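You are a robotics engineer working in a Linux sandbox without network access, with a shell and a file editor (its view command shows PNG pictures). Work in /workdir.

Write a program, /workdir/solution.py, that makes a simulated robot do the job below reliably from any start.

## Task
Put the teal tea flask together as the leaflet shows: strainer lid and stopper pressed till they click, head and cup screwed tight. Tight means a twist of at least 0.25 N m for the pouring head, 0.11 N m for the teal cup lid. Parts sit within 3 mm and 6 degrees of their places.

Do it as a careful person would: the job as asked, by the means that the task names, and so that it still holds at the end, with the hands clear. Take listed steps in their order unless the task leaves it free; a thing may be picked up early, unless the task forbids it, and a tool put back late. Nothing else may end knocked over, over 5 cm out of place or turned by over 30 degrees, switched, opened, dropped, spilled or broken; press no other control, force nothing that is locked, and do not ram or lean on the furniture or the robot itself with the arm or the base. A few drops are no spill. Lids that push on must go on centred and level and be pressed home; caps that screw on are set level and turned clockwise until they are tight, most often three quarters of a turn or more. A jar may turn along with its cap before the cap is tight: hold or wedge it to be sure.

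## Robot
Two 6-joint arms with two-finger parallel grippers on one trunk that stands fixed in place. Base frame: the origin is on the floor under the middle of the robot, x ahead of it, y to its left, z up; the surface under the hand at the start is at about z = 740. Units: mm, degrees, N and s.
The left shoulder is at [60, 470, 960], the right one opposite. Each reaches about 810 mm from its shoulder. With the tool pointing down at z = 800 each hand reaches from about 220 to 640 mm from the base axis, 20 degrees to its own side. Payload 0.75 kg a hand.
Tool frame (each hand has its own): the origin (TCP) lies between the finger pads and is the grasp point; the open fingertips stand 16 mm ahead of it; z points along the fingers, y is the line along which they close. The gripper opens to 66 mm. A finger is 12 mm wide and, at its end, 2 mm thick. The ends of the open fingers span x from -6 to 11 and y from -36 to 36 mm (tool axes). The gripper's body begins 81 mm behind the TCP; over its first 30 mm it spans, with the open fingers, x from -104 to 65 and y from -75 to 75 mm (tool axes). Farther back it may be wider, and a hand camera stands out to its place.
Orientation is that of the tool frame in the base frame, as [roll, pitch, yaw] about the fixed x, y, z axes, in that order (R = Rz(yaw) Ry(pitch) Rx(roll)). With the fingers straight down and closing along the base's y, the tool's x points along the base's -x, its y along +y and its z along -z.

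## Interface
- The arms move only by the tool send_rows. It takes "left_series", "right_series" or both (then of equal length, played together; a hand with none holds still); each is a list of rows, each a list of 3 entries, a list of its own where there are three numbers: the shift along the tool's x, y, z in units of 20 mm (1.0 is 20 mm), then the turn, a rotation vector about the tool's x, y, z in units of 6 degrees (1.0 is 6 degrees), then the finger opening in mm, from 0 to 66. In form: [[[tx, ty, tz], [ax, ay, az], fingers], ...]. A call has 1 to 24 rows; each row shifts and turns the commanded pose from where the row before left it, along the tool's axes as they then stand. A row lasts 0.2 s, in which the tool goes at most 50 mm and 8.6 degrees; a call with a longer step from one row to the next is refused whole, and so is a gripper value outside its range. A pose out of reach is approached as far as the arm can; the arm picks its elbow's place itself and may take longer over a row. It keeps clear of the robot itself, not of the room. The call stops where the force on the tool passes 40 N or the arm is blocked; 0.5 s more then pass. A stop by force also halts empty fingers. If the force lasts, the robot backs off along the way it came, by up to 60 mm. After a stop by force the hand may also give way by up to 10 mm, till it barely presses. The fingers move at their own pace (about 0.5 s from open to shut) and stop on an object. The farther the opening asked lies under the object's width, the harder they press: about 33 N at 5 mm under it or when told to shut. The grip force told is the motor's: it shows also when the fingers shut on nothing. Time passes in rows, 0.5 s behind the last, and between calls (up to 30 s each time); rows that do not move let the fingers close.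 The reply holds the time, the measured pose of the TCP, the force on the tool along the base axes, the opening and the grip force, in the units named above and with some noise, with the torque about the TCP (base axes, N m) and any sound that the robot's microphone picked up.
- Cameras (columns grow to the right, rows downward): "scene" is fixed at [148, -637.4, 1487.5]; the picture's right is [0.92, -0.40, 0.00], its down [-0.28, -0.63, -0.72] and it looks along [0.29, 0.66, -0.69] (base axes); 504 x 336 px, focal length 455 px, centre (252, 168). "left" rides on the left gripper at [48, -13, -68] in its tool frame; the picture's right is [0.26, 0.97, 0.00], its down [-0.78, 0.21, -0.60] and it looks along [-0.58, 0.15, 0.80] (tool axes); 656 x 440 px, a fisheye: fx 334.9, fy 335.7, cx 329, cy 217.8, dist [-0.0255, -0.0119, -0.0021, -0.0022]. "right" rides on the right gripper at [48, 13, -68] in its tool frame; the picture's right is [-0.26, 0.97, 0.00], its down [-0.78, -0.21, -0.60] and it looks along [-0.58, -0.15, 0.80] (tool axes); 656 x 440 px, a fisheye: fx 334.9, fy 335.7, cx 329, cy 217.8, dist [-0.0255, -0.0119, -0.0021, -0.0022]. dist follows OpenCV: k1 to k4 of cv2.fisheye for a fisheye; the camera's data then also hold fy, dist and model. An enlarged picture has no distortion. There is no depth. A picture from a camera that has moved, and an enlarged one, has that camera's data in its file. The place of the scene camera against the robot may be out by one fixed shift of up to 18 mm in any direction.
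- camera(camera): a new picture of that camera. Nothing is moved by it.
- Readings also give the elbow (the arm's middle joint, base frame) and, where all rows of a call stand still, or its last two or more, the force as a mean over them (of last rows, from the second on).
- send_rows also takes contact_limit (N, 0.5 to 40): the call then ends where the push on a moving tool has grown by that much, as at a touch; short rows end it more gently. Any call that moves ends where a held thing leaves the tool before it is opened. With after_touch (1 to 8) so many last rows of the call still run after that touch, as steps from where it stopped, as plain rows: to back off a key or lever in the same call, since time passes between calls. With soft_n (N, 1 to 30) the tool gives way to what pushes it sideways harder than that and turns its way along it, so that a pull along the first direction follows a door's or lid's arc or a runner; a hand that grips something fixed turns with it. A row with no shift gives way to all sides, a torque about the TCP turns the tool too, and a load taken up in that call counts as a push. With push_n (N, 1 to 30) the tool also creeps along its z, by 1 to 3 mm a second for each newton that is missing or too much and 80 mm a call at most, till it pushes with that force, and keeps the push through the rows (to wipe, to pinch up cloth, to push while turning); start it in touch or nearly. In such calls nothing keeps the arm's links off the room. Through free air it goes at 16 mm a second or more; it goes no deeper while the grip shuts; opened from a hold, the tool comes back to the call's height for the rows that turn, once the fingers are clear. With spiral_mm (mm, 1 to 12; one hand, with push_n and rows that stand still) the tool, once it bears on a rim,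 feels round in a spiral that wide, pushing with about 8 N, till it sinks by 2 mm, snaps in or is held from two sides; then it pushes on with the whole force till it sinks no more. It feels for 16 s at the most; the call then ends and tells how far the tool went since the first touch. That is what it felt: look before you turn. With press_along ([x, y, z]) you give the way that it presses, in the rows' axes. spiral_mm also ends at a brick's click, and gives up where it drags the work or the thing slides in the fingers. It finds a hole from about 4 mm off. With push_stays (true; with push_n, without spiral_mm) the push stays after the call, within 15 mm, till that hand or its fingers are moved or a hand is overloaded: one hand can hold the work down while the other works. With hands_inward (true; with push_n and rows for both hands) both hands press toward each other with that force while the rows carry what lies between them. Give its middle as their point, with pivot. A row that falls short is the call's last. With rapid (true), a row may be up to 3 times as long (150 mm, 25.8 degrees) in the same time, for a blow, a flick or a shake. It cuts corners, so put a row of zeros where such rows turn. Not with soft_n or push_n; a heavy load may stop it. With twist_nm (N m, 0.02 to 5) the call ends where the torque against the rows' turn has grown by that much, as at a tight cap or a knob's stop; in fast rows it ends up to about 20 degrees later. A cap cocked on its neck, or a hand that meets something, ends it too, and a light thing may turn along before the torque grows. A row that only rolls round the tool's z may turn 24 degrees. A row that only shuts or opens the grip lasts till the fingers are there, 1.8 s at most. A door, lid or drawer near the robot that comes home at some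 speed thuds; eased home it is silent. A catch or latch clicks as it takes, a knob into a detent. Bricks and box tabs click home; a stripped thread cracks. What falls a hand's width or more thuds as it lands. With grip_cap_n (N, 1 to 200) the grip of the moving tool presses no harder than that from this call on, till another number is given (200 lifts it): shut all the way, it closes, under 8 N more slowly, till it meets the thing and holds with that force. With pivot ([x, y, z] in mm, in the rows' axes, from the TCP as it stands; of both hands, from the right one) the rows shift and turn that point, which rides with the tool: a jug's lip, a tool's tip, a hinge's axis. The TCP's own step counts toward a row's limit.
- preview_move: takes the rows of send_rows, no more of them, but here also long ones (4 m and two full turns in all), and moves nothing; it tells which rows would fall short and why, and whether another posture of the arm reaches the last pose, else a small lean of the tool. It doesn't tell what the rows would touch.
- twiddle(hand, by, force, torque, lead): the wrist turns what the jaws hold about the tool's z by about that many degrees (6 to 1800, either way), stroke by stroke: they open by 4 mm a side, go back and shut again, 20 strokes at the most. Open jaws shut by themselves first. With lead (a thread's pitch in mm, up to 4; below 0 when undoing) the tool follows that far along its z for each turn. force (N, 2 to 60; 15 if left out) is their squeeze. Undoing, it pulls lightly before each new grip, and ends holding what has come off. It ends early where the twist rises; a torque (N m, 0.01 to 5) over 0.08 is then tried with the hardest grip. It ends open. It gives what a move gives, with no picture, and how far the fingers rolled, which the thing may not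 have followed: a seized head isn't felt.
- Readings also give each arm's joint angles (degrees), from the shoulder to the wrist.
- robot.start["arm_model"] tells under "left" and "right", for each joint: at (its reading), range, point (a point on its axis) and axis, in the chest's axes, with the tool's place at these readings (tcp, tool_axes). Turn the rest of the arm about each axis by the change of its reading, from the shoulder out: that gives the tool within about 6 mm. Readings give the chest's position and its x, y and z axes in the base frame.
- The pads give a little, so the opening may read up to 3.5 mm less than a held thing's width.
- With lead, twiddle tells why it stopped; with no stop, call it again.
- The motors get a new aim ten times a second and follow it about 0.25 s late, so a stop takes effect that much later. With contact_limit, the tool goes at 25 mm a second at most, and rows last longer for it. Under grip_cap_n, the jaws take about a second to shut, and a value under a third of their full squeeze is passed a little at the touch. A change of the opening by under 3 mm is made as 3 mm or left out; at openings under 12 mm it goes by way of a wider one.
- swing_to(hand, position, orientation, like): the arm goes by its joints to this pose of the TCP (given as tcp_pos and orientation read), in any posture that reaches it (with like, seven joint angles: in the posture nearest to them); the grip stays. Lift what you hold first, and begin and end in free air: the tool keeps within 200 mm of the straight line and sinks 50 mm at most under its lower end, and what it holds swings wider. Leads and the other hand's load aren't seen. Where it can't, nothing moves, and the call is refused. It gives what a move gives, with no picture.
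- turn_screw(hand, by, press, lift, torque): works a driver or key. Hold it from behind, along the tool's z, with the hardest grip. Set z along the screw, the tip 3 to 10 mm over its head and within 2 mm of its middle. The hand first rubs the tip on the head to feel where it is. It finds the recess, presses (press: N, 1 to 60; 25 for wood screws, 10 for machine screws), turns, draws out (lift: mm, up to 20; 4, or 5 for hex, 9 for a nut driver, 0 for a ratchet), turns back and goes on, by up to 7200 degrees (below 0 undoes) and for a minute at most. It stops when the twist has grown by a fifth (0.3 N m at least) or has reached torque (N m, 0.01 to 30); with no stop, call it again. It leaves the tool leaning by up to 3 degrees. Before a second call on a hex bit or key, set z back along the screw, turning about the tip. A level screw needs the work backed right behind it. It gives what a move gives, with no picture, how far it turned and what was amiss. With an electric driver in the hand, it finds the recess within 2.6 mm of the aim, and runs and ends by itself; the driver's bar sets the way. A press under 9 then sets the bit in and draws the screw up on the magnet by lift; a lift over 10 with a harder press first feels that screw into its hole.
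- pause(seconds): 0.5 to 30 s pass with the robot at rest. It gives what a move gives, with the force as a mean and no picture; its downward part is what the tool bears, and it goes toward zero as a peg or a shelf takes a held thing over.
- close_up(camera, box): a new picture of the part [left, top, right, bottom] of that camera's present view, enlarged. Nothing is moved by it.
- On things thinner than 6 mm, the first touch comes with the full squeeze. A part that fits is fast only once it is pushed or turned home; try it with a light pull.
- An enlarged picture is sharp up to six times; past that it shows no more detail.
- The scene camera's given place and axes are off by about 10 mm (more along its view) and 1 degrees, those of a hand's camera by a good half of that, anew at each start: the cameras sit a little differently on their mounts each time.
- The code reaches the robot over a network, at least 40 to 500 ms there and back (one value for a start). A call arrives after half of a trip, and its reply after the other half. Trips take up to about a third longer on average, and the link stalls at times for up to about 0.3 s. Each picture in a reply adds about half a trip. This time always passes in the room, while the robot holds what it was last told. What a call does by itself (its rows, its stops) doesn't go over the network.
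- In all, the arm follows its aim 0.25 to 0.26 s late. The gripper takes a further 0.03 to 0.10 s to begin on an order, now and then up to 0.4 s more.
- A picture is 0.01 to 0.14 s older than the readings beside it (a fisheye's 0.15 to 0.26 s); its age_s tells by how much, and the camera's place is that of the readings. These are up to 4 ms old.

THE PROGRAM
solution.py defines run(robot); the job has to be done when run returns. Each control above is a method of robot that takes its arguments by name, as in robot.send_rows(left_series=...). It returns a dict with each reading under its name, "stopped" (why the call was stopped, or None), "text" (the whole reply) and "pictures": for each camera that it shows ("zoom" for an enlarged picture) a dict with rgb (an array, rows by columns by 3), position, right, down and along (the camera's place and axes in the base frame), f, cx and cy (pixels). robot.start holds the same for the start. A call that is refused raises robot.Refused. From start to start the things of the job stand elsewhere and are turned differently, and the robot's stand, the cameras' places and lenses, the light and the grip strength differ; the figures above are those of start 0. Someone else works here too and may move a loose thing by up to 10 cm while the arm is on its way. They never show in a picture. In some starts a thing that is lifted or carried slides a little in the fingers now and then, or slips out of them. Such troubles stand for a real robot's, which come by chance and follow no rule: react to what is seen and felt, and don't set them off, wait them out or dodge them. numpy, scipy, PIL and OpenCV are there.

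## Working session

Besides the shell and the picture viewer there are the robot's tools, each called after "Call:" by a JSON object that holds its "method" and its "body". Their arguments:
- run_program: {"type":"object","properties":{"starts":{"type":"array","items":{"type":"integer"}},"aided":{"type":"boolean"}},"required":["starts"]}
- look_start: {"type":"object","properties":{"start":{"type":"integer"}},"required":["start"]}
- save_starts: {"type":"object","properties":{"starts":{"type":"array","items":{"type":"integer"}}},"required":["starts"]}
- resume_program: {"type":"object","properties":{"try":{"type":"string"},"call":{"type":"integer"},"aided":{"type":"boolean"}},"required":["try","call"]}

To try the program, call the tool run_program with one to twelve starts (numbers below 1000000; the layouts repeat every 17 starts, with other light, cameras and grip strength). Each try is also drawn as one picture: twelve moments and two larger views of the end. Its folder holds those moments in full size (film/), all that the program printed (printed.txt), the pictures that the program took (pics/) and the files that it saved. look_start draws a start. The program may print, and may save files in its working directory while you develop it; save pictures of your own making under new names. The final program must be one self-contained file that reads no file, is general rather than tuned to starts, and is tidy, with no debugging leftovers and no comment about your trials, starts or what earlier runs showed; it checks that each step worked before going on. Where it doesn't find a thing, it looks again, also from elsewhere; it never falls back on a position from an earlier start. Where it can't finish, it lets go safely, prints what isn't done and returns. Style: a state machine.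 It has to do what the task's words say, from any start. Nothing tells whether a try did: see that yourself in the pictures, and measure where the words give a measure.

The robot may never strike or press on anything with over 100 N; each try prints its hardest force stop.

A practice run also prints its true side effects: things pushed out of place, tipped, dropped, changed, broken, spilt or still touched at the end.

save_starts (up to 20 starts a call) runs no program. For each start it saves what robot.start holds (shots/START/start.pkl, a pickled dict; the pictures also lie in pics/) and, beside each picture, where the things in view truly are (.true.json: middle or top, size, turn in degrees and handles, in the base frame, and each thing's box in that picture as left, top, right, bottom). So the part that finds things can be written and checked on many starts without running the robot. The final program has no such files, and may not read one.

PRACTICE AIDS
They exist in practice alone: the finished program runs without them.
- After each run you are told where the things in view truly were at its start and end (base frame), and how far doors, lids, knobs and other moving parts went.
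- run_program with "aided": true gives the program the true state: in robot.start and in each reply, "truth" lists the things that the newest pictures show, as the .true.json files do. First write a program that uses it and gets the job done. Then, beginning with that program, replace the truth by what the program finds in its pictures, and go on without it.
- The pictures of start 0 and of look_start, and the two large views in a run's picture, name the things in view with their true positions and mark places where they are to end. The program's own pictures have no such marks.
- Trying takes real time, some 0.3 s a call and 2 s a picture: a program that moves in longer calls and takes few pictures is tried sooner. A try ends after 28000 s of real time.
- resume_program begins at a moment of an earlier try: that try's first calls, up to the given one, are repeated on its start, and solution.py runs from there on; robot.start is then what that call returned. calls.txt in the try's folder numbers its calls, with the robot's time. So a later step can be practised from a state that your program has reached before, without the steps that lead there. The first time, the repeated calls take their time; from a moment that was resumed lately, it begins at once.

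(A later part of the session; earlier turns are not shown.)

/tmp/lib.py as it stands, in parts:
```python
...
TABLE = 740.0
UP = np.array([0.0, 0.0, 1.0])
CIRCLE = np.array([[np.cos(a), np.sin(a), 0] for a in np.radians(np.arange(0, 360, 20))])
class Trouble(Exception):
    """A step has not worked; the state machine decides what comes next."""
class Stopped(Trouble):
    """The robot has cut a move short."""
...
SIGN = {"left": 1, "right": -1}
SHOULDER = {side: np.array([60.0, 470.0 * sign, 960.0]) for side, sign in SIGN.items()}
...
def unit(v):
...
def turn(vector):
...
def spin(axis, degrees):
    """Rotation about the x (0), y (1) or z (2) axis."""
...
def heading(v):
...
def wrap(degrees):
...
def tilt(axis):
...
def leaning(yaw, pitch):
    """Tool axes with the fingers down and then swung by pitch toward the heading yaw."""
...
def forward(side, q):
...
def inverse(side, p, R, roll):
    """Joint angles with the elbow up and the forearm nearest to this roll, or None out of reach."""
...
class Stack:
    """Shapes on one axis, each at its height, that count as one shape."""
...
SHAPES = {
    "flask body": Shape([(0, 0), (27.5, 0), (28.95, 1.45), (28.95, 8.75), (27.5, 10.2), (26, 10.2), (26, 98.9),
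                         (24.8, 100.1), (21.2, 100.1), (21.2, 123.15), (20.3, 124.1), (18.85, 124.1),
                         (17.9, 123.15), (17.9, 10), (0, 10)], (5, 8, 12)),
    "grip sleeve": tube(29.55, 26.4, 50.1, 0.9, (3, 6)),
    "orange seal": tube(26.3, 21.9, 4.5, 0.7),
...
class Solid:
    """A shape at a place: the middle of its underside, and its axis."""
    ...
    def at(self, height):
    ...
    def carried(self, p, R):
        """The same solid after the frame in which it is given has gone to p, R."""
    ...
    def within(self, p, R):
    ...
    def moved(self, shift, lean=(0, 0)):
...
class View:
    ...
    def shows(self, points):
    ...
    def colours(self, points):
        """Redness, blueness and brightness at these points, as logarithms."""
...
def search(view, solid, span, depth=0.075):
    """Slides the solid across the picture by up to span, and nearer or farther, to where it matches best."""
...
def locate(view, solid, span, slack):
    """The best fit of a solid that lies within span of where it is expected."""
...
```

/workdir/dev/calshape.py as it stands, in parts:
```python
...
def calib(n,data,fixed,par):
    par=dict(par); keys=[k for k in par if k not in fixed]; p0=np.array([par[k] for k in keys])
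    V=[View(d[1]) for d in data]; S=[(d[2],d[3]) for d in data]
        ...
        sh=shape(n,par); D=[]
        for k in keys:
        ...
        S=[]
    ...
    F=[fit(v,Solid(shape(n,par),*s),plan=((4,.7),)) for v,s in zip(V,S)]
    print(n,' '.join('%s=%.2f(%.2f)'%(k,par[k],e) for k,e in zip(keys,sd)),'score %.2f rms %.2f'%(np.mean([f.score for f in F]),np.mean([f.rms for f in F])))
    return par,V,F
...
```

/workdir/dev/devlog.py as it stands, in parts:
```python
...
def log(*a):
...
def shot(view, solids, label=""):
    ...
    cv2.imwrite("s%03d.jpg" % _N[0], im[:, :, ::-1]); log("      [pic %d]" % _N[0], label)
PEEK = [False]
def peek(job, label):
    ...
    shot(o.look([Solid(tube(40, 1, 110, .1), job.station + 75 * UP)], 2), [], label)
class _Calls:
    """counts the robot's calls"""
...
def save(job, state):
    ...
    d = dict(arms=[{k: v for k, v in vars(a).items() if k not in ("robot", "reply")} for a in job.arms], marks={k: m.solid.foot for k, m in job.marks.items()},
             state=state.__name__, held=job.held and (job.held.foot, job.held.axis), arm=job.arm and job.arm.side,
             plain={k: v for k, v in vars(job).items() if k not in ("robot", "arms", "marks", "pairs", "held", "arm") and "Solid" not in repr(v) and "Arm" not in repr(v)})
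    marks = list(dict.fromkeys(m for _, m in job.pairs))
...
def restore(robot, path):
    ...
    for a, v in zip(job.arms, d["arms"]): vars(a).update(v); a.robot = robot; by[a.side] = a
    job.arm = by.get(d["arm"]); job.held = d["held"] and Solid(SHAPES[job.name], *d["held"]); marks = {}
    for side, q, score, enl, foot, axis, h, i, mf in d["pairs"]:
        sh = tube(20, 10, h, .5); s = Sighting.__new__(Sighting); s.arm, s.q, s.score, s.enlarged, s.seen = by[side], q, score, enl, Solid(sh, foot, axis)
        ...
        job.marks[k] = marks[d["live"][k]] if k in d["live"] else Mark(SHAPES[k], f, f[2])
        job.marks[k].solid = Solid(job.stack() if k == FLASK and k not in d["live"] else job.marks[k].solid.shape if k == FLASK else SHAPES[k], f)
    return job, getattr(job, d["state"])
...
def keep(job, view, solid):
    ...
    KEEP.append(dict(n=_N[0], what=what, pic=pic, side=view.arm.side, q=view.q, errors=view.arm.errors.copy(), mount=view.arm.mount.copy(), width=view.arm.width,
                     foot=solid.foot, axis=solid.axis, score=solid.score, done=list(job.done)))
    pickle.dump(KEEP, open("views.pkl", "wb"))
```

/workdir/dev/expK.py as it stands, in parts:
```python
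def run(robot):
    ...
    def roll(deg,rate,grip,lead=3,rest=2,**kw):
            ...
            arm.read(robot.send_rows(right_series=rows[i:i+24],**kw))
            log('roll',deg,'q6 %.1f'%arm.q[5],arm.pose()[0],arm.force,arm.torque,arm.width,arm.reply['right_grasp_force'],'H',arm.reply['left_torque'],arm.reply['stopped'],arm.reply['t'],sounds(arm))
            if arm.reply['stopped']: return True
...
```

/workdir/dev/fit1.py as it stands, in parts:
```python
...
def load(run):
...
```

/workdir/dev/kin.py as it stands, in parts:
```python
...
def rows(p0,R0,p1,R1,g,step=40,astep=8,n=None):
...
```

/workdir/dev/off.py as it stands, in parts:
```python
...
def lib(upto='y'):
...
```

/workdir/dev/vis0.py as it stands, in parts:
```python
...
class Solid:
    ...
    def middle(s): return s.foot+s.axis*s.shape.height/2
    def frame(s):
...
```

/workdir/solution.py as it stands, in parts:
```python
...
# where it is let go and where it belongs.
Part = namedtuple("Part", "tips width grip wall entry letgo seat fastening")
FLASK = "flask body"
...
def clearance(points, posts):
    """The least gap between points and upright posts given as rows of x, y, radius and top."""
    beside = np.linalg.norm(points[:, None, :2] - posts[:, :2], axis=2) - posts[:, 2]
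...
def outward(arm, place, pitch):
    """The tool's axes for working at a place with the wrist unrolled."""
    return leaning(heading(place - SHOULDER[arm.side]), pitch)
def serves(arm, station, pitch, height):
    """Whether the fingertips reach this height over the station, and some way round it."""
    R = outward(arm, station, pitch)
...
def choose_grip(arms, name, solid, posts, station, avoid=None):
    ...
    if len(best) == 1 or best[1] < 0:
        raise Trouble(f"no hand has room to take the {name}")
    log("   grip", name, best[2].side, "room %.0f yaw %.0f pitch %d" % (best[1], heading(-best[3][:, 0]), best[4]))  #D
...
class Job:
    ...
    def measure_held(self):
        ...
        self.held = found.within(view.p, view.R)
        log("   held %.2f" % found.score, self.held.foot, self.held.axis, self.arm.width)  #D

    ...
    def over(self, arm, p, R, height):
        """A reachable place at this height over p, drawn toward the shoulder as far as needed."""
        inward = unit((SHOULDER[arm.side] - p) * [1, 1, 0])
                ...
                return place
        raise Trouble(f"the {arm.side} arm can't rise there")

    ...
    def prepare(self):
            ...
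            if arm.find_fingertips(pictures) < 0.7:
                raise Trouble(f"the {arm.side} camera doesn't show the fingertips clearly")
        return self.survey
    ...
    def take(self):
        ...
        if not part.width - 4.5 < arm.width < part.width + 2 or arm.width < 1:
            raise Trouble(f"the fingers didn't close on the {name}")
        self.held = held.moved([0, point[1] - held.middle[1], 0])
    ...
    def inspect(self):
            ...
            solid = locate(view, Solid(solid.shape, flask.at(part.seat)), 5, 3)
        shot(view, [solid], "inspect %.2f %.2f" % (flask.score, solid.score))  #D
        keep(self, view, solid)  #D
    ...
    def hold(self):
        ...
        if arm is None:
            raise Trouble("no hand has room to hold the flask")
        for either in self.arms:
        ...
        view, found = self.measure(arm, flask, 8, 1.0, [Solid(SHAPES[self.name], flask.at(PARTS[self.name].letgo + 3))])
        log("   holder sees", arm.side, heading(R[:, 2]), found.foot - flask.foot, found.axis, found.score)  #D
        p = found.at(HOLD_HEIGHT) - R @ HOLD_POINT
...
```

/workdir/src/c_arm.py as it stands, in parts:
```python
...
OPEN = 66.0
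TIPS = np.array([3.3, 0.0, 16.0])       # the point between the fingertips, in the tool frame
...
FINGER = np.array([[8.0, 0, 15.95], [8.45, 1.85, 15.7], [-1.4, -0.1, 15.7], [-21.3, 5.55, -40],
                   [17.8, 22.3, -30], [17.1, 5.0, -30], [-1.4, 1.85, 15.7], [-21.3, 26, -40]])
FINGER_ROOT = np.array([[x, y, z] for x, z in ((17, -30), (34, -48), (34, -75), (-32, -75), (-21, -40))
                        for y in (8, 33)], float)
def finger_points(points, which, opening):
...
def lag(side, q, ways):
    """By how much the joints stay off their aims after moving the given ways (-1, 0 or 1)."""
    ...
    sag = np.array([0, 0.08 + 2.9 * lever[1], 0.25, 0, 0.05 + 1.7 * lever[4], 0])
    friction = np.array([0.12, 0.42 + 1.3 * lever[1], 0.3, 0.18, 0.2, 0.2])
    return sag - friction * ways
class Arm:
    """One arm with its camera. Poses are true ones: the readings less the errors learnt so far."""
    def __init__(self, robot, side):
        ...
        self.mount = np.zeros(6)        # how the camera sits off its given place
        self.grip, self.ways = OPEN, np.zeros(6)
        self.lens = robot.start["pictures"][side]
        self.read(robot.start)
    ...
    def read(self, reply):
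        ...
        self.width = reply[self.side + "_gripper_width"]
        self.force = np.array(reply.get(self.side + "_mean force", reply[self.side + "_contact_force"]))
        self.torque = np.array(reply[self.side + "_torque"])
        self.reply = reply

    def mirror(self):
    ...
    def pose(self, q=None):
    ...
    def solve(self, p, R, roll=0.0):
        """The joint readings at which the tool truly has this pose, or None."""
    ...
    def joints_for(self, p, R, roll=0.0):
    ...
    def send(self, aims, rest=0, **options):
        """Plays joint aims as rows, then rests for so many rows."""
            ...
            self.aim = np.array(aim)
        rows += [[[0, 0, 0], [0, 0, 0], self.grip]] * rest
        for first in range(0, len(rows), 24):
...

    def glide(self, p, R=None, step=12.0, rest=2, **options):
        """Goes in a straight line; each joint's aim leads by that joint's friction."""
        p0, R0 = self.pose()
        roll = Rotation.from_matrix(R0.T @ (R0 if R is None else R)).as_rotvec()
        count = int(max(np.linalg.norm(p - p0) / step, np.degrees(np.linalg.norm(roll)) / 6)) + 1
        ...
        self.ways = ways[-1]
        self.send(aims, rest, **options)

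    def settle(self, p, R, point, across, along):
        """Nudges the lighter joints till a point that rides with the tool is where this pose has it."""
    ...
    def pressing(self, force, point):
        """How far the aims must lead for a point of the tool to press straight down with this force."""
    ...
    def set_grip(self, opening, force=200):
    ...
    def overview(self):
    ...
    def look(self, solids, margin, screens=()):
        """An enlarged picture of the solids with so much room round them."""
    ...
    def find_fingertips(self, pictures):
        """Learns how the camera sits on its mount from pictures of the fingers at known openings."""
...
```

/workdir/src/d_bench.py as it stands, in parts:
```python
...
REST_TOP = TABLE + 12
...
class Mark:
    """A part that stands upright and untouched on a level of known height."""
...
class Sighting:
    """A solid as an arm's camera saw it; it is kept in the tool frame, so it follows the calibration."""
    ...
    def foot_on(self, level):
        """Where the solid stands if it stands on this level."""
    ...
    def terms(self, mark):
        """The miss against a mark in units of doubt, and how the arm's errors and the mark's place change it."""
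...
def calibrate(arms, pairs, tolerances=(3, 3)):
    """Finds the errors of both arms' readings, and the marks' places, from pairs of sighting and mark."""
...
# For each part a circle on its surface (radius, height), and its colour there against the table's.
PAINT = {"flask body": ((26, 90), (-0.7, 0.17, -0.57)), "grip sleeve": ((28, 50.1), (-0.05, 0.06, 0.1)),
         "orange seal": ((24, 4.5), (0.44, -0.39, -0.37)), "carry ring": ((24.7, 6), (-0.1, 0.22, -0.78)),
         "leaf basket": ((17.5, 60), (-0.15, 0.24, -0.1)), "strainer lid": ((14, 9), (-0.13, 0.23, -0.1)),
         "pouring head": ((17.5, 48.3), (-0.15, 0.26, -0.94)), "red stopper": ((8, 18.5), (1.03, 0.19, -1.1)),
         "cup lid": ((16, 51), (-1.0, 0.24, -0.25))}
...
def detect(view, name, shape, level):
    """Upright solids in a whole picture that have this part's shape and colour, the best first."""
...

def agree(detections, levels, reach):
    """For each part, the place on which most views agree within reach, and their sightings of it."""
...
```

View /tmp/a.png

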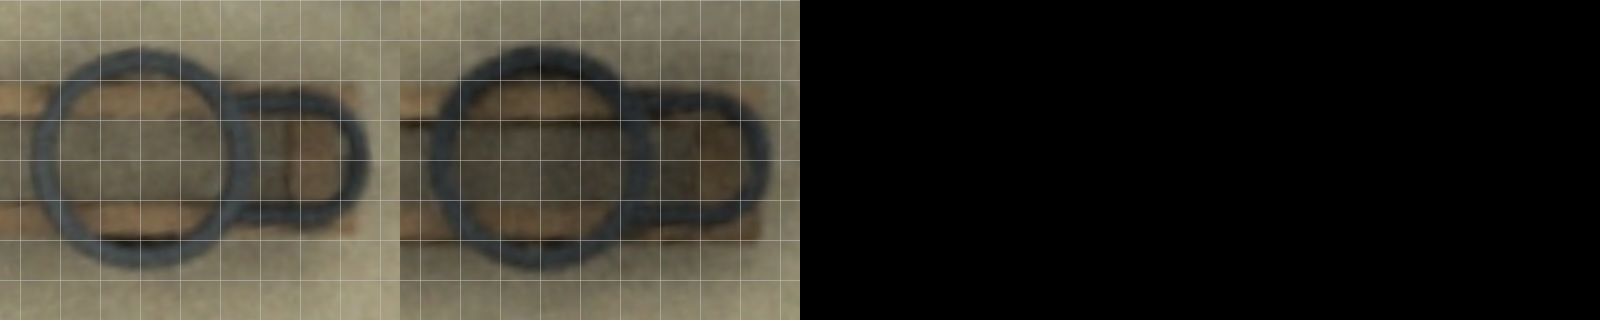

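```bash
cd /workdir && cp -r src dev/src_v2 && python3 - <<'E'
s=open('/workdir/src/c_arm.py').read()
s=s.replace('''        self.grip, self.ways = OPEN, np.zeros(6)
''','''        self.grip, self.ways, self.snapped = OPEN, np.zeros(6), False
''')
s=s.replace('''        self.force = np.array(reply.get(self.side + "_mean force", reply[self.side + "_contact_force"]))
        self.torque = np.array(reply[self.side + "_torque"])
        self.reply = reply
''','''        self.force = np.array(reply.get(self.side + "_mean force", reply[self.side + "_contact_force"]))  #D
        self.twist = -forward(self.side, self.q)[1][:, 2] @ reply[self.side + "_torque"]
        self.snapped |= any(word in str(reply.get("heard")) for word in ("snap", "click"))
        if reply.get("heard"): log("   HEARD", reply["heard"])  #D
        self.reply = reply  #D

    def call(self, control, **arguments):
        """Uses a control of the robot that moves this arm."""
        try:
            reply = control(**arguments)
        except self.robot.Refused as refusal:
            raise Trouble(f"the {self.side} arm refused a move: {refusal}") from None
        self.read(reply)
        if reply["stopped"]:
            log("   STOP", self.side, reply["stopped"], self.force, self.width)  #D
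            self.aim, self.ways = self.q.copy(), np.zeros(6)
            raise Stopped(f"the {self.side} arm was {reply['stopped']}")
''')
a=s.index("        rows += [[[0, 0, 0], [0, 0, 0], self.grip]] * rest"); b=s.index("    def glide(")
s=s[:a]+'''        self.play(rows + [[[0, 0, 0], [0, 0, 0], self.grip]] * rest, **options)

    def play(self, rows, **options):
        for first in range(0, len(rows), 24):
            self.call(self.robot.send_rows, **{self.side + "_series": rows[first:first + 24]}, **options)

    def swing(self, q):
        """Goes through free air by the joints; this also makes the aim known again after a stop."""
        ways = np.sign(q - self.q) * (np.abs(q - self.q) > 0.5)
        aim = q - lag(self.side, q, ways)
        p, R = forward(self.side, aim)
        self.call(self.robot.swing_to, hand=self.side, position=p.tolist(),
                  orientation=Rotation.from_matrix(R).as_euler("xyz", degrees=True).tolist(),
                  like=np.insert(aim * self.mirror(), 2, 0).tolist())
        self.aim, self.ways = aim, ways

    def roll(self, degrees, pace, lead=0.0, rest=0, **options):
        """Turns the tool clockwise about its z by so many degrees a row, and follows a thread's lead."""
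        count, (p, R) = int(abs(degrees) / pace) + 1, forward(self.side, self.aim)
        advance = lead * degrees / 360
        aim = inverse(self.side, p + advance * R[:, 2], R @ spin(2, degrees), self.aim[3])
        self.aim = self.aim + [0, 0, 0, 0, 0, degrees] if aim is None else aim
        self.play([[[0, 0, advance / count / 20], [0, 0, degrees / count / 6], self.grip]] * count
                  + [[[0, 0, 0], [0, 0, 0], self.grip]] * rest, **options)

'''+s[b:]
s=s.replace('''    def glide(self, p, R=None, step=12.0, rest=2, **options):''','''    def glide(self, p, R, step=12.0, rest=2):''').replace("(R0 if R is None else R)","R")
s=s.replace('''        self.send(aims, rest, **options)
''','''        self.send(aims, rest)
        if np.linalg.norm(self.pose()[0] - p) > 18:
            self.aim = self.q.copy()
            raise Trouble(f"the {self.side} hand has fallen short of its place")
''')
open('/workdir/src/c_arm.py','w').write(s)

s=open('/workdir/src/d_bench.py').read()
s=s.replace('''def agree(''','''def loop_direction(view, ring):
    """The way in which the carry ring's loop points."""
    own = np.median(view.colours(ring.at(6) + 24.7 * CIRCLE), 0)

    def unlikeness(yaw):
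        points = ring.foot + LOOP @ spin(2, yaw).T
        miss = np.linalg.norm((view.colours(points) - own) / [0.1, 0.1, 0.4], axis=1)
        return np.where(view.shows(points), miss.clip(0, 3), 1.8).sum()

    return spin(2, min(range(0, 360, 4), key=unlikeness))[:, 0]


def agree(''')
s=s.replace('''FIELD =''','''LOOP = np.array([[x, y * side, 4] for x, y in ((29, 14), (33, 14), (38, 14), (43, 13.7), (49, 10.7), (53, 5))
                 for side in (-1, 1)])
FIELD =''',1)
open('/workdir/src/d_bench.py','w').write(s)
E
cat > src/e_plan.py <<'E'


# ------------------------------------------------------------------ planning

# tips: height of the fingertips on the part; width: what they grip there, with so many newtons; wall: how far
# beside its axis they grip. Then three heights of its underside over the table: where it meets the flask,
# where it is let go and where it belongs.
Part = namedtuple("Part", "tips width grip wall entry letgo seat")
FLASK, SEAL, CARRY_RING = "flask body", "orange seal", "carry ring"
PARTS = {FLASK: Part(108, 42.4, 30, 0, 0, 0, 0),
         "grip sleeve": Part(36, 59, 12, 0, 100, 9, 10),
         SEAL: Part(1.2, 4.4, 12, 24.1, 126, 119.5, 100),
         CARRY_RING: Part(0.5, 55, 12, 0, 124, 103, 104),
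         "leaf basket": Part(51.5, 41, 14, 0, 124, 72.5, 74),
         "strainer lid": Part(11, 13, 25, 0, 134, 127.5, 127.8),
         "pouring head": Part(31, 49.8, 25, 0, 134, 113.5, 110.3),
         "red stopper": Part(9, 30, 25, 0, 158.5, 151.5, 152),
         "cup lid": Part(34, 58, 15, 0, 158.5, 129, 127)}
ORDER = list(PARTS)
# Parts that click: the opening of the fingers that press them, and the height of the face that they press on.
CLICKS = {"strainer lid": (21, 9), "red stopper": (12, 18.5)}
# Caps: the twist in N m that makes them tight, and the grips with which they are run down and tightened.
CAPS = {"pouring head": (0.25, 12, 30), "cup lid": (0.11, 8, 20)}
LEAD = 3.0

PITCHES = (0, 9, 18, 27, 36)
STANDOFF = 65.0
STAND_EDGE = 197.0      # a low hand has to stay this far ahead of the robot's middle
HOLD_HEIGHT, HOLD_POINT = 74.0, TIPS - [0, 0, 5]
HAND = np.array([[x, y, z] for x in np.linspace(-104, 65, 6) for y in np.linspace(-75, 75, 5) for z in (-81, -125)]
                + [[x, y, -58] for x in (30, 66) for y in (-36, 0, 36)]
                + [point for which in (-1, 1) for piece in (FINGER, FINGER_ROOT, (FINGER + FINGER[1]) / 2)
                   for point in finger_points(piece, which, OPEN)])
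Grip = namedtuple("Grip", "score arm R pitch")
NO_GRIP = Grip(-100, None, None, 0)


def stack(step):
    """The flask as it is before this step of the job."""
    return Stack([(SHAPES[name], PARTS[name].seat) for name in ORDER[:max(step, 1)]])


def flask_posts(step, station):
    """The flask before this step as upright posts; the wide one covers the carry ring's loop."""
    posts = [[*station[:2], 30, TABLE + stack(step).height]] if step else []
    return posts + [[*station[:2], 57, TABLE + 110]] * (step > ORDER.index(CARRY_RING))


def clearance(points, posts):
    """The least gap between points and upright posts given as rows of x, y, radius and top."""
    posts = np.reshape(posts, (-1, 4))
    beside = np.linalg.norm(points[:, None, :2] - posts[:, :2], axis=2) - posts[:, 2]
    return np.maximum(beside, points[:, 2:] - posts[:, 3]).min(initial=1e3)


def room_about(points, solid):
    """The gap to the robot's stand, and to where the leaflet may lean at the far side of the table."""
    foot_line = max(590, solid.foot[0] + solid.shape.radius + 15)
    return min((foot_line + 10 + 0.364 * (points[:, 2] - TABLE) - points[:, 0]).min(),
               np.maximum(points[:, 0] - STAND_EDGE, points[:, 2] - TABLE - 110).min() + 5)


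def outward(arm, place, pitch):
    """The tool's axes for working at a place with the wrist unrolled."""
    return leaning(heading(place - SHOULDER[arm.side]), pitch)


def serves(arm, station, pitch, height):
    """Whether the fingertips reach this height over the station, and some way round it."""
    R = outward(arm, station, pitch)
    return arm.solve(station + height * UP + 8 * unit(-R[:, 0] * [1, 1, 0]) - R @ TIPS, R) is not None


def grip_point(arm, part, pitch):
    """Where the part's axis passes the level of the fingertips' lower corners, in the tool frame."""
    sine, cosine = np.sin(np.radians(pitch)), np.cos(np.radians(pitch))
    return TIPS + [5 * sine * sine, part.wall * SIGN[arm.side], 5 * sine * cosine]


def choose_grip(arms, step, solid, posts, station, loop):
    """How this step's part is best taken, so that the same grip also brings it onto the flask."""
    name, best = ORDER[step], NO_GRIP
    part = PARTS[name]
    for arm in arms:
        for pitch in PITCHES:
            toll = pitch * (0.6 if name == SEAL else 0.25)
            over_flask = part.tips + (stack(step).height + 30 if step else 70)
            if best.score > 30 - toll or not serves(arm, station, pitch, over_flask):
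                continue
            for yaw in range(0, 360, 10):
                R = leaning(yaw, pitch)
                p = solid.at(part.tips) - R @ grip_point(arm, part, pitch)
                if arm.solve(p, R) is None or (name == CARRY_RING and abs(R[:, 1] @ loop) > 0.45):
                    continue
                path = [p, p - STANDOFF / 2 * R[:, 2], p - STANDOFF * R[:, 2], p + 70 * UP]
                joints = [arm.solve(spot, R) for spot in path]
                if any(q is None for q in joints):
                    continue
                points = np.vstack([HAND @ R.T + spot for spot in path])
                room = min(clearance(points, posts), room_about(points, solid))
                _, _, _, roll, _, spin_angle = np.abs(joints).max(0)
                score = (min(room, 22) + min(room, 8) - toll - 0.04 * spin_angle - 0.1 * roll
                         - 0.6 * max(36 - np.min(joints, 0)[2], 0))
                if room > 0 and roll < 75 and score > best.score:
                    best = Grip(score, arm, R, pitch)
    return best


def choose_hold(arms, foot, posts):
    """How one hand best holds the flask from the side while the other one turns a cap."""
    best = NO_GRIP
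    for holder, turner in (arms, arms[::-1]):
        for swerve in range(-20, 41, 5) if serves(turner, foot, 0, 205) else ():
            R = leaning(heading(foot - SHOULDER[holder.side]) - swerve * SIGN[holder.side], 85)
            path = [foot + HOLD_HEIGHT * UP - R @ HOLD_POINT - back * R[:, 2] for back in (0, 40, 80)]
            if all(holder.solve(spot, R) is not None for spot in path):
                points = np.vstack([HAND @ R.T + spot for spot in path])
                room = min(clearance(points, posts), points[:, 0].min() - STAND_EDGE)
                score = 14 + min(room, 16) - 0.25 * abs(swerve)
                if room > 2 and score > best.score:
                    best = Grip(score, holder, R, 85)
    return best


def free_places(posts, gap):
    """Places in front of the robot that have at least this gap round them, the roomiest first."""
    places = [np.array([x, y, TABLE]) for x in range(280, 470, 20) for y in range(-160, 161, 20)]
    rooms = [clearance(place[None], posts) for place in places]
    order = np.argsort([0.1 * abs(place[1]) + 0.05 * place[0] - min(room, 120) for place, room in zip(places, rooms)])
    return [places[i] for i in order if rooms[i] > gap]
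E
cat > src/f_job.py <<'E'


# ----------------------------------------------------------------------- job

# Poses of the left hand from which the table is searched: x, y, z, yaw and pitch.
LOOKOUTS = [(400, 420, 1060, -90, -12), (400, 170, 1050, -110, 0), (350, 210, 1050, 70, 0), (290, 200, 1050, -15, -12),
            (490, 340, 1040, 0, -10), (450, 130, 1040, -160, 0), (330, 20, 1020, -60, 0)]
ROLL_AXIS = np.array([0.7, 0, TIPS[2]])
TRIES = 5       # troubles at one step of the job before it is given up


class Job:
    """The state machine: each state is a method that returns the next one, or raises Trouble."""

    def __init__(self, robot):
        self.robot = robot
        self.arms = [Arm(robot, side) for side in SIGN]
        self.marks, self.pairs = {}, []
        self.levels = {name: REST_TOP if name in (SEAL, CARRY_RING) else TABLE for name in PARTS}
        self.station, self.rest, self.loop = None, [], None
        self.step, self.troubles, self.fastened = 0, 0, False
        self.arm, self.pitch = self.arms[0], 0
        self.held = None        # the part in the fingers, in the tool frame
        self.top = None         # the part that has been laid on the flask

    # what is known

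    @property
    def name(self):
        return ORDER[self.step]

    @property
    def part(self):
        return PARTS[self.name]

    @property
    def other(self):
        return self.arms[1 - self.arms.index(self.arm)]

    def flask(self):
        return Solid(stack(self.step), self.marks[FLASK].solid.foot)

    def waiting(self, step):
        return [self.marks[name].solid for name in ORDER[step + 1:] if name in self.marks]

    def posts(self, step):
        """The parts that wait for later steps, and the rest of the rings, as upright posts."""
        posts = [[*s.foot[:2], s.shape.radius, s.foot[2] + s.shape.height] for s in self.waiting(step)]
        return posts if ORDER[step] in (SEAL, CARRY_RING) else posts + self.rest

    def rate(self, station):
        """How well the whole job would go with the flask at this station."""
        scores = []
        for step, name in enumerate(ORDER):
            if step or station is not self.marks[FLASK].solid.foot:
                posts = self.posts(step) + flask_posts(step, station)
                scores.append(choose_grip(self.arms, step, self.marks[name].solid, posts, station, self.loop).score)
            if name in CAPS:
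                scores.append(choose_hold(self.arms, station, self.posts(step)).score)
        return sum(score - 30 for score in scores) + 2 * min(scores)

    def note(self, name, view, solid, untouched=True):
        """Takes a sighting of a standing part into the calibration, and gives the part's place after that."""
        sighting = Sighting(view, solid)
        if name in (SEAL, CARRY_RING):
            self.levels[name] = min(TABLE, REST_TOP, key=lambda level: abs(level - solid.foot[2]))
        foot = sighting.foot_on(self.levels[name])
        if not untouched or np.linalg.norm(foot - self.marks[name].solid.foot) > 11:
            self.marks[name] = Mark(solid.shape, foot, self.levels[name])
        self.pairs.append((sighting, self.marks[name]))
        calibrate(self.arms, self.pairs, (8, 3, 3))
        log("   note", name, "score %.2f" % solid.score, sighting.terms(self.marks[name])[0], solid.foot, tilt(solid.axis))  #D
        return sighting.seen.carried(*view.arm.pose(view.q))

    def measure(self, arm, solid, span, slack, screens=()):
        """Looks closely at a solid that should be within span of this place."""
        view = arm.look([solid], span + 4, screens)
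        found = locate(view, solid, span, slack)
        shot(view, [found], "%.2f" % found.score)  #D
        keep(self, view, found)  #D
        if found.score < (0.45 if isinstance(solid.shape, Stack) else 0.6):
            raise Trouble("a part isn't where it was last seen")
        return view, found

    def measure_held(self):
        """Finds the part in the fingers, also if it has slid or swung there."""
        expected = self.held.carried(*self.arm.pose())
        view = self.arm.look([expected], 14)
        found = locate(view, expected, 6, 4)
        if found.score < 0.8:
            pinch = view.p + view.R @ (TIPS - [0, 0, 3])
            swings = [view.R @ spin(1, angle) @ view.R.T for angle in range(-24, 25, 8)]
            found = max(found, *(locate(view, expected.carried(pinch - swing @ pinch + slide * view.R[:, 2], swing), 8, 6)
                                 for swing in swings for slide in (0, 8)), key=lambda solid: solid.score)
        shot(view, [found], "held %.2f" % found.score)  #D
        keep(self, view, found)  #D
        log("   held %.2f" % found.score, found.within(view.p, view.R).foot, found.within(view.p, view.R).axis, self.arm.width, "moved", found.foot - expected.foot)  #D
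        if found.score < 0.6:
            raise Trouble(f"the {self.name} isn't to be seen in the fingers")
        self.held = found.within(view.p, view.R)

    # getting about

    def over(self, arm, p, R, height):
        """A reachable place at this height over p, drawn toward the shoulder as far as needed."""
        inward = unit((SHOULDER[arm.side] - p) * [1, 1, 0])
        for pull in range(0, 150, 10):
            place = np.r_[p[:2], max(p[2], height)] + pull * inward
            if arm.solve(place - 8 * inward, R) is not None:
                return place
        raise Trouble(f"the {arm.side} arm can't rise there")

    def rise(self, arm, height):
        p, R = arm.pose()
        if p[2] < height - 5:
            arm.glide(self.over(arm, p, R, height), R, step=25)

    def park(self, arm):
        q = arm.joints_for(np.array([290, 430 * SIGN[arm.side], 1030.0]), leaning(0, 0))
        if np.abs(q - arm.q).max() > 5:
            self.rise(arm, 985)
            arm.swing(q)

    def travel(self, p, R):
        """Takes the working hand and its load to a pose, over the top of everything."""
        arm = self.arm
        tallest = max(stack(self.step).height if self.step or not self.held else 60,
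                      self.top.at(self.top.shape.height)[2] - TABLE if self.top else 0)
        height = TABLE + tallest + 30 + (np.linalg.norm(self.held.foot) if self.held else 20)
        self.rise(arm, height)
        high = self.over(arm, p, R, height)
        arm.swing(arm.joints_for(high, R))
        if np.linalg.norm(high - p) > 3:
            arm.glide(p, R, step=20)
        arm.send([], 2)

    def pose_for(self, foot, dip=0.0):
        """The tool's pose that has the held part upright with its underside here; dip lowers a ring's far side."""
        R = outward(self.arm, foot, self.pitch)
        for _ in range(2):
            R = turn(np.cross(R @ self.held.axis, unit(UP + dip * R[:, 1] * SIGN[self.arm.side]))) @ R
        return foot - R @ self.held.foot, R

    def let_go(self):
        arm = self.arm
        arm.set_grip(min(self.part.width + 16, OPEN))
        self.held = None
        p, R = arm.pose()
        arm.glide(self.over(arm, p + (self.part.entry - self.part.letgo + 30) * UP, R, 0), R)

    def set_down(self, place):
        self.travel(*self.pose_for(place + 70 * UP))
        self.measure_held()
        self.arm.glide(*self.pose_for(place + 8 * UP), rest=3)
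        self.arm.glide(*self.pose_for(place - 3 * UP), step=3, rest=3)
        self.let_go()

    def come_over(self, opening, height, point):
        """Brings a point of the upright working hand to this height on the part that lies on the flask."""
        arm, R = self.arm, outward(self.arm, self.station, 0)
        arm.set_grip(OPEN)
        self.travel(self.top.at(self.top.shape.height + 18) - R @ point, R)
        self.top = self.measure(arm, self.top, 8, 1.5)[1]
        arm.set_grip(opening)
        p = self.top.at(height) - R @ point
        arm.glide(p, R, step=8, rest=3)
        arm.settle(p, R, point, 0.7, 1.8)
        return p, R

    def clear_hands(self):
        """Opens both hands, backs them off the way their fingers point, the upright one first, and parks them."""
        for arm in sorted(self.arms, key=lambda arm: arm.pose()[1][2, 2]):
            p, R = arm.pose()
            if p[2] < 980:
                arm.set_grip(min(arm.width + 16, OPEN))
                arm.glide(self.over(arm, p - (75 if tilt(-R[:, 2]) > 60 else 35) * R[:, 2], R, 0), R)
            self.park(arm)
        self.held = None

    # states

    def prepare(self):
        """Learns how each camera sits on its hand."""
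        for arm in self.arms:
            self.park(arm)
            if self.troubles:
                arm.roll(30 * self.troubles, 20, rest=2)
            pictures = []
            for opening in (30, OPEN):
                arm.set_grip(opening)
                reply = self.robot.close_up(camera=arm.side, box=[160, 90, 500, 330])
                pictures.append((reply["pictures"]["zoom"], arm.width))
            if arm.find_fingertips(pictures) < 0.7:
                raise Trouble(f"the {arm.side} camera doesn't show the fingertips clearly")
        return self.survey

    def survey(self):
        """Finds the flask and the loose parts from several sides, and with them the errors of the arms' readings."""
        shapes = {**{name: SHAPES[name] for name in ORDER[self.step:]}, FLASK: stack(self.step)}
        detections, earlier = {name: [] for name in shapes}, self.pairs
        for lookouts in (LOOKOUTS[:4], LOOKOUTS[4:]):
            for arm in self.arms:
                sign = SIGN[arm.side]
                arm.set_grip(OPEN)
                for x, y, z, yaw, pitch in lookouts:
                    yaw += 12 * (self.troubles % 3)
                    arm.swing(arm.joints_for(np.array([x, y * sign, z], float), leaning(yaw * sign, pitch)))
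                    arm.send([], 2)
                    view = arm.overview()
                    keep(self, view, None)  #D
                    for name, views in detections.items():
                        views.append([Sighting(view, s) for s in detect(view, name, shapes[name], self.levels[name])])
                self.park(arm)
            for reach in (70, 25, 8):
                chosen = agree(detections, self.levels, reach)
                self.marks = {name: Mark(shapes[name], foot, self.levels[name]) for name, (foot, _) in chosen.items()}
                self.pairs = earlier + [(s, self.marks[name]) for name, (_, group) in chosen.items() for s in group]
                calibrate(self.arms, self.pairs, (30, 10, 5, 3, 3))
            log("survey", {k: (len(g), *f[:2].round().tolist()) for k, (f, g) in chosen.items()})  #D
            if len(chosen) == len(shapes) and min(len(group) for _, group in chosen.values()) > 1:
                break
        missing = [name for name in shapes if name not in self.marks]
        if missing and (not self.step or missing != [self.name]):
            raise Trouble("not found: " + ", ".join(missing))
        if not self.step:
            return self.plan
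        self.station = self.marks[FLASK].solid.foot
        self.top = None
        return self.inspect if missing else self.take

    def plan(self):
        """Chooses where the flask is put together."""
        flask, seal, ring = (self.marks[name].solid.foot for name in (FLASK, SEAL, CARRY_RING))
        self.loop = unit((ring - seal) * [1, 1, 0])
        self.rest = [[*(seal + self.loop * along)[:2], 21, REST_TOP + 6] for along in range(-15, 135, 20)]
        self.station = max([flask, *free_places(self.posts(0), 55)[:24]], key=self.rate)
        log("station", self.station, self.rate(self.station), [arm.errors for arm in self.arms])  #D
        return self.advance if self.station is flask else self.take

    def advance(self):
        self.step, self.troubles, self.fastened, self.top = self.step + 1, 0, False, None
        log("==", ORDER[self.step:][:1])  #D
        return self.take if self.step < len(ORDER) else self.finish

    def take(self):
        """Takes this step's part from the table, or off the flask if it lies there badly."""
        name, part, solid = self.name, self.part, self.top or self.marks[self.name].solid
        posts = self.posts(self.step) + ([] if self.top else flask_posts(self.step, self.station))
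        _, arm, R, self.pitch = choose_grip(self.arms, self.step, solid, posts, self.station, self.loop)
        if arm is None:
            raise Trouble(f"no hand has room to take the {name}")
        log("   grip", name, arm.side, "score %.0f yaw %.0f pitch %d" % (_, heading(-R[:, 0]), self.pitch))  #D
        self.arm, point = arm, grip_point(arm, part, self.pitch)
        screens = self.waiting(self.step) + [self.flask()] * bool(self.step)
        self.park(self.other)
        arm.set_grip(min(part.width + 22, OPEN))
        self.travel(solid.at(part.tips) - R @ point - STANDOFF * R[:, 2], R)
        view, solid = self.measure(arm, solid, 14, 4 if self.top else 1, screens)
        if name == CARRY_RING:
            self.loop = loop_direction(arm.overview(), solid)
            log("   loop", heading(self.loop), R[:, 1] @ self.loop)  #D
            if abs(R[:, 1] @ self.loop) > 0.6:
                raise Trouble("the carry ring's loop is in the fingers' way")
        if not self.top:
            solid = self.note(name, view, solid, not self.troubles)
        p = solid.at(part.tips) - R @ point - (solid.shape.height - part.tips + 12) * R[:, 2]
        arm.glide(p, R, rest=3)
        arm.settle(p, R, TIPS, 1.5, 3)
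        solid = self.measure(arm, solid, 4, 1, screens)[1]
        p = solid.at(part.tips) - R @ point
        arm.glide(p, R, step=6, rest=3)
        arm.settle(p, R, TIPS, 1.5, 0.6 if part.wall else 1.2)
        held = solid.within(*arm.pose())
        arm.set_grip(0, part.grip)
        log("   gripped", arm.width, arm.reply[arm.side + "_grasp_force"], held.foot, held.axis)  #D
        if not self.grips_part():
            raise Trouble(f"the fingers didn't close on the {name}")
        self.held, self.top = held.moved([0, point[1] - held.middle[1], 0]), None
        arm.glide(self.over(arm, p + 70 * UP, R, 0), R)
        return self.align if self.step else self.place_flask

    def grips_part(self):
        return max(self.part.width - 4.5, 1.5) < self.arm.width < self.part.width + 2

    def place_flask(self):
        self.set_down(self.station)
        self.marks[FLASK] = Mark(SHAPES[FLASK], self.station, TABLE)
        return self.advance

    def align(self):
        """Measures the held part and the flask in one pose, and brings the part over its place."""
        arm, part, flask = self.arm, self.part, self.flask()
        dip = 0.07 * (self.name == SEAL)
        p, R = self.pose_for(flask.at(flask.shape.height + 25), dip)
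        self.travel(p + 65 * R[:, 1] * SIGN[arm.side] - (part.tips + 25) * R[:, 2] * [1, 1, 0], R)
        self.measure_held()
        flask = self.note(FLASK, *self.measure(arm, flask, 12, 0.5, [self.held.carried(*arm.pose())]), False)
        self.station = flask.at(part.entry) - part.entry * UP
        arm.glide(*self.pose_for(self.station + (flask.shape.height + 22) * UP, dip))
        arm.glide(*self.pose_for(self.station + (part.entry + 11) * UP, dip), step=8, rest=3)
        self.measure_held()
        p, R = self.pose_for(self.station + (part.entry + 4) * UP, dip)
        arm.glide(p, R, step=4, rest=3)
        arm.settle(p, R, self.held.foot, 0.45, 2)
        return self.insert

    def insert(self):
        """Lowers the part in stages, each of which it has to follow, and lets go."""
        arm, part = self.arm, self.part
        dip = 0.07 * (self.name == SEAL)
        first, arm.snapped = max(part.entry - 10, part.letgo), False
        for height in np.linspace(first, part.letgo, int(np.ceil((first - part.letgo) / 22)) + 1):
            before = arm.force  #D
            arm.glide(*self.pose_for(self.station + height * UP, dip), step=4, rest=3)
            short = self.held.carried(*arm.pose()).foot - self.station - height * UP
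            log("   lowered", height, short, arm.force - before, arm.width)  #D
            if short[2] > 6.5:
                raise Trouble(f"the {self.name} doesn't go on")
        self.fastened = arm.snapped and self.name in CLICKS
        self.let_go()
        return self.inspect

    def inspect(self):
        """Measures how the part lies on the flask, and decides what it still needs."""
        arm, part, shape, flask = self.arm, self.part, SHAPES[self.name], self.flask()
        R = outward(arm, self.station, self.pitch)
        self.top = Solid(shape, flask.at(part.entry))
        self.travel(self.over(arm, self.top.at(shape.height + 35) + 45 * R[:, 0] * [1, 1, 0], R, 0), R)
        top = Solid(shape, flask.at(part.seat))
        view = arm.look([flask, self.top], 8)
        fingers = view.screens
        for heights in ((part.seat, part.seat + 6, part.entry), (None,)):
            view.screens = fingers + [top]
            flask = locate(view, flask, 6, 0.5)
            view.screens = fingers + [flask]
            top = max((locate(view, top if height is None else Solid(shape, flask.at(height)), 6, 4)
                       for height in heights), key=lambda solid: solid.score)
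        proud = top.foot[2] - flask.foot[2] - part.seat
        shot(view, [top], "inspect %.2f %.2f" % (flask.score, top.score))  #D
        keep(self, view, top)  #D
        log("   inspect", flask.foot, "%.2f" % flask.score, top.foot - flask.at(part.seat), "tilt", tilt(top.axis), "%.2f" % top.score, self.fastened)  #D
        if flask.score < 0.45 or top.score < 0.6:
            raise Trouble(f"the {self.name} isn't to be seen on the flask")
        self.top, self.station = top, np.r_[flask.foot[:2], TABLE]
        self.marks[FLASK] = Mark(flask.shape, flask.foot, TABLE)
        level, loose = tilt(top.axis) < 4, self.name in CLICKS or self.name in CAPS
        if level and proud < 2.3 and (self.fastened or not loose):
            return self.advance
        if self.fastened:
            self.fastened = False
            raise Trouble(f"the {self.name} isn't home")
        if level and self.name in CLICKS and proud < 4.2:
            return self.press
        if level and self.name in CAPS and proud < 8.5:
            return self.hold
        if self.name == SEAL and proud < 17:
            return self.advance     # it is round the neck, and the carry ring takes it down
        self.troubles += 1
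        return self.take if self.troubles < TRIES else self.give_up

    def press(self):
        """Presses on the part with both fingertips, harder and harder, till it clicks."""
        arm = self.arm = min(self.arms, key=lambda arm: np.linalg.norm(self.station - SHOULDER[arm.side]))
        self.park(self.other)
        opening, face = CLICKS[self.name]
        p, R = self.come_over(opening, face + 4, TIPS)
        arm.snapped, self.pitch = False, 0
        arm.glide(p - 5.5 * UP, R, step=2)
        touch = arm.aim.copy()
        try:
            for force in (8, 15, 21, 27, 33, 52):
                arm.send([touch + arm.pressing(force, TIPS)], 2)
                log("   press", force, arm.pose()[0] - p, arm.force, arm.snapped)  #D
                if arm.snapped:
                    break
            arm.send([touch], 1)
        except Stopped:
            arm.send([], 2)
        self.fastened = arm.snapped
        arm.glide(p + 25 * UP, R)
        if not self.fastened:
            raise Trouble(f"the {self.name} hasn't clicked")
        arm.set_grip(OPEN)
        return self.inspect

    def hold(self):
        """Grips the flask's body from the side, and brings the other hand round the cap."""
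        flask = self.flask()
        _, holder, R, _ = choose_hold(self.arms, flask.foot, self.posts(self.step))
        if holder is None:
            raise Trouble("no hand has room to hold the flask")
        for arm in self.arms:
            self.park(arm)
        p = flask.at(HOLD_HEIGHT) - R @ HOLD_POINT
        holder.set_grip(OPEN)
        holder.swing(holder.joints_for(p - 90 * R[:, 2] + (150 + 25 * self.troubles) * UP, R))
        holder.glide(p - 75 * R[:, 2] + 12 * UP, R, step=15, rest=4)
        flask = self.measure(holder, flask, 10, 1, [self.top])[1]
        log("   holder sees", holder.side, heading(R[:, 2]), flask.foot - self.station, flask.axis, flask.score)  #D
        p = flask.at(HOLD_HEIGHT) - R @ HOLD_POINT
        holder.glide(p - 40 * R[:, 2], R, rest=3)
        holder.settle(p - 40 * R[:, 2], R, TIPS, 2, 3)
        holder.glide(p, R, step=10, rest=3)
        holder.settle(p, R, TIPS, 1.2, 2)
        holder.set_grip(0)
        log("   holding", holder.width, holder.force, holder.q, holder.pose()[0] - p)  #D
        if not 48 < holder.width < 54:
            raise Trouble("the fingers didn't close on the flask's body")
        self.arm, self.pitch = self.arms[1 - self.arms.index(holder)], 0
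        self.come_over(OPEN, self.part.tips + 2, ROLL_AXIS)
        return self.screw

    def screw(self):
        """Runs the cap down in long strokes with a light grip, and tightens it wherever it resists."""
        arm, (tight, light, firm) = self.arm, CAPS[self.name]
        for _ in range(6):
            arm.set_grip(OPEN)
            arm.roll(-158 - arm.q[5], 22)
            arm.roll(6, 3, rest=2)
            friction = max(arm.twist, 0.04)
            log("   stroke", arm.pose()[0], "friction", arm.twist)  #D
            arm.set_grip(0, light)
            if not self.grips_part():
                raise Trouble(f"the fingers didn't close on the {self.name}")
            try:
                arm.roll(275, 12, LEAD, twist_nm=0.08)
                resists = arm.twist > friction + 0.08
            except Stopped:
                resists = True
            log("   turned to", arm.q[5], arm.twist, arm.width, arm.force)  #D
            if resists and self.tighten(friction + 1.5 * tight + 0.03, firm):
                self.fastened = True
                self.clear_hands()
                return self.inspect
        raise Trouble(f"the {self.name} doesn't get tight")

    def tighten(self, goal, grip):
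        """Turns on in small steps; true once two readings in a row show the twist at the goal."""
        arm, start, before = self.arm, self.arm.q[5], 0
        arm.set_grip(0, grip)
        for _ in range(30):
            if min(arm.twist, before) > goal:
                return True
            if arm.q[5] > min(start + 25, 160):
                break
            before = arm.twist
            arm.roll(np.clip((goal + 0.04 - before) * 6, 0.15, 2.5), 3, rest=2)
            log("   tighten", arm.q[5], "twist %.2f" % arm.twist, "goal %.2f" % goal, "holder", arm.reply[self.other.side + "_torque"][2])  #D
        return False

    def recover(self):
        """Puts a held part down in a free place, clears the hands and starts the step again with a search."""
        arm = self.arm
        if self.held:
            arm.send([], 2)
        if self.held and self.grips_part():
            posts = self.posts(self.step) + self.rest + flask_posts(self.step, self.station)
            places = [place for place in free_places(posts, 55) if serves(arm, place, self.pitch, self.part.tips + 110)]
            if not places:
                raise Trouble(f"there is no room to put the {self.name} down")
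            self.set_down(places[0])
            self.levels[self.name] = TABLE
        self.clear_hands()
        if self.troubles >= TRIES:
            return self.report
        return self.survey if self.marks else self.prepare

    def give_up(self):
        self.troubles = max(self.troubles, TRIES)
        return self.recover

    def finish(self):
        self.clear_hands()
        return self.report

    def report(self):
        left = ORDER[max(self.step, 1):]
        print("Not done: " + ", ".join(left) if left else "The flask is put together.")

    def after(self, trouble):
        """The state that follows a trouble."""
        print(f"Trouble: {trouble}")
        log("TROUBLE", trouble)  #D
        self.troubles += 1
        return self.recover if self.troubles < TRIES + 3 else self.report
E
cat > src/y_run.py <<'E'


def run(robot):
    robot = _Calls(robot)  #D
    job = Job(robot)
    state = job.prepare
    if RESUME: job, state = restore(robot, RESUME)  #D
    while state:
        save(job, state)  #D
        try:
            state = state()
        except Trouble as trouble:
            state = job.after(trouble)
E
python3 - <<'E'
s=open('/workdir/dev/devlog.py').read()
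a=s.index('PEEK = [False]'); b=s.index('class _Calls')
s=s[:a]+'RESUME = None\n'+s[b:]
s=s.replace('''state=state.__name__, held''','''top=job.top and (job.top.foot, job.top.axis), state=state.__name__, held''').replace('''"held", "arm") and''','''"held", "arm", "top") and''')
s=s.replace('''marks = {}
    for side''','''marks = {}; job.top = d["top"] and Solid(SHAPES[job.name], *d["top"])
    for side''').replace("job.stack()","stack(job.step)").replace("done=list(job.done)","step=job.step")
open('/workdir/dev/devlog.py','w').write(s)
E
cat > dev/plan1.py <<'E'
import sys; sys.path.insert(0,'/workdir/dev')
from off import *
L=lib(); L.log=lambda *a:0
LAY=pickle.load(open('/workdir/dev/layouts.pkl','rb'))
for n,lay in LAY.items():
    r=types.SimpleNamespace(start=pickle.load(open(f'/workdir/shots/{n%17}/start.pkl','rb')))
    job=L.Job(r); job.marks={k:L.Mark(L.SHAPES[k],lay[k],job.levels[k]) for k in L.PARTS}
    t=time.time(); job.plan(); st=job.station
    out='%2d %s %s room %.0f rate %.0f |'%(n,lay['flask body'][:2],st[:2],L.clearance(st[None],job.posts(0)),job.rate(st))
    for i,k in enumerate(L.ORDER):
        posts=job.posts(i)+L.flask_posts(i,st); s=job.marks[k].solid
        g=L.choose_grip(job.arms,i,s,posts,st,job.loop)
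        if g.arm is None: out+=' FAIL'; continue
        p=s.at(L.PARTS[k].tips)-g.R@L.grip_point(g.arm,L.PARTS[k],g.pitch)
        out+=' %s%.0f/%d'%(g.arm.side[0],L.clearance(L.HAND@g.R.T+p,posts),g.pitch)
        if k in L.CAPS:
            h=L.choose_hold(job.arms,st,job.posts(i))
            out+=' [%s]'%('NONE' if h.arm is None else '%s%.0f'%(h.arm.side[0],L.wrap(L.heading(st-L.SHOULDER[h.arm.side])-L.heading(h.R[:,2]))*L.SIGN[h.arm.side]))
    print(out,'%.0fs'%(time.time()-t))
E
python3 dev/plan1.py
```

```text
 0 [337.  57.] [280.  20.] room 105 rate 16 | l90/0 l60/0 l29/0 l56/0 r40/27 l57/0 r29/0 [r30] r96/0 r22/0 [r30] 10s
 1 [510.  53.] [280. -40.] room 82 rate -7 | l78/18 l68/18 l37/0 l72/0 l23/0 l39/0 r141/0 [r35] l74/36 r24/0 [r35] 8s
 2 [510.  61.] [280. -80.] room 80 rate -9 | l60/18 l58/9 l35/9 l76/9 l28/18 l46/18 r25/9 [l30] r32/0 r146/0 [l30] 13s
 3 [503. -98.] [280.  20.] room 92 rate -7 | r70/9 l22/0 l41/0 l89/0 r22/0 l46/0 l30/9 [l35] r25/27 r97/0 [r30] 15s
 4 [322.  65.] [320.  80.] room 101 rate 1 | l70/0 l25/0 l35/0 l79/0 l51/27 l84/0 r23/18 [r20] r53/36 r258/18 [r20] 10s
 5 [ 528. -294.] [280.  20.] room 82 rate -10 | r69/0 r73/0 l22/0 l32/0 r89/0 l37/18 l29/0 [r35] r41/0 r89/0 [r30] 14s
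 6 [456.  87.] [280.  80.] room 82 rate -15 | l81/0 r39/9 l41/0 l91/0 r28/18 l71/18 l20/0 [r30] l74/36 r192/18 [r30] 11s
 7 [ 547. -208.] [ 340. -140.] room 123 rate -86 | r113/0 l44/36 l19/27 l23/27 r38/9 r32/27 r45/27 [l40] r31/0 r21/0 [l15] 12s
 8 [389.  59.] [320. -20.] room 146 rate 4 | l87/0 l31/36 l41/0 l89/0 r42/18 l25/18 r44/0 [l20] r92/18 r91/0 [l20] 10s
 9 [453. -16.] [ 460. -100.] room 133 rate -108 | r62/9 l60/36 l21/36 l72/36 r27/27 r13/18 r68/0 [l30] l23/36 r29/0 [l0] 8s
10 [ 420. -101.] [280. -80.] room 109 rate -11 | r60/0 r48/27 l25/9 l48/9 l74/18 l69/9 r19/0 [l30] l21/9 r192/18 [l30] 10s
11 [481.  32.] [280.  20.] room 75 rate -33 | l71/18 l85/0 l36/0 l143/0 l40/27 l28/18 r25/0 [r30] r27/36 l80/0 [r30] 12s
12 [353. 187.] [320. -20.] room 149 rate 16 | l62/0 l71/18 l24/0 l50/0 l36/0 l52/0 l36/0 [l20] l39/18 r24/9 [l20] 9s
13 [494.  -5.] [400. -40.] room 116 rate -42 | l105/27 l59/18 l35/18 l99/18 r61/0 r24/0 r21/0 [l0] r26/36 r110/9 [l0] 14s
14 [ 415. -114.] [300. -20.] room 128 rate -45 | r90/0 l22/0 r25/9 r54/36 l34/18 l30/27 r36/0 [l25] r22/36 r71/18 [l25] 11s
15 [586. 243.] [280. 120.] room 139 rate 2 | l80/9 l62/9 l35/0 l125/0 l31/0 r35/18 l78/27 [r25] l46/9 r184/27 [r25] 10s
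16 [519. -43.] [300.  20.] room 97 rate 6 | r88/18 l36/18 l26/0 l48/0 r24/0 l45/0 r53/0 [r25] r21/0 r177/18 [r25] 10s
```

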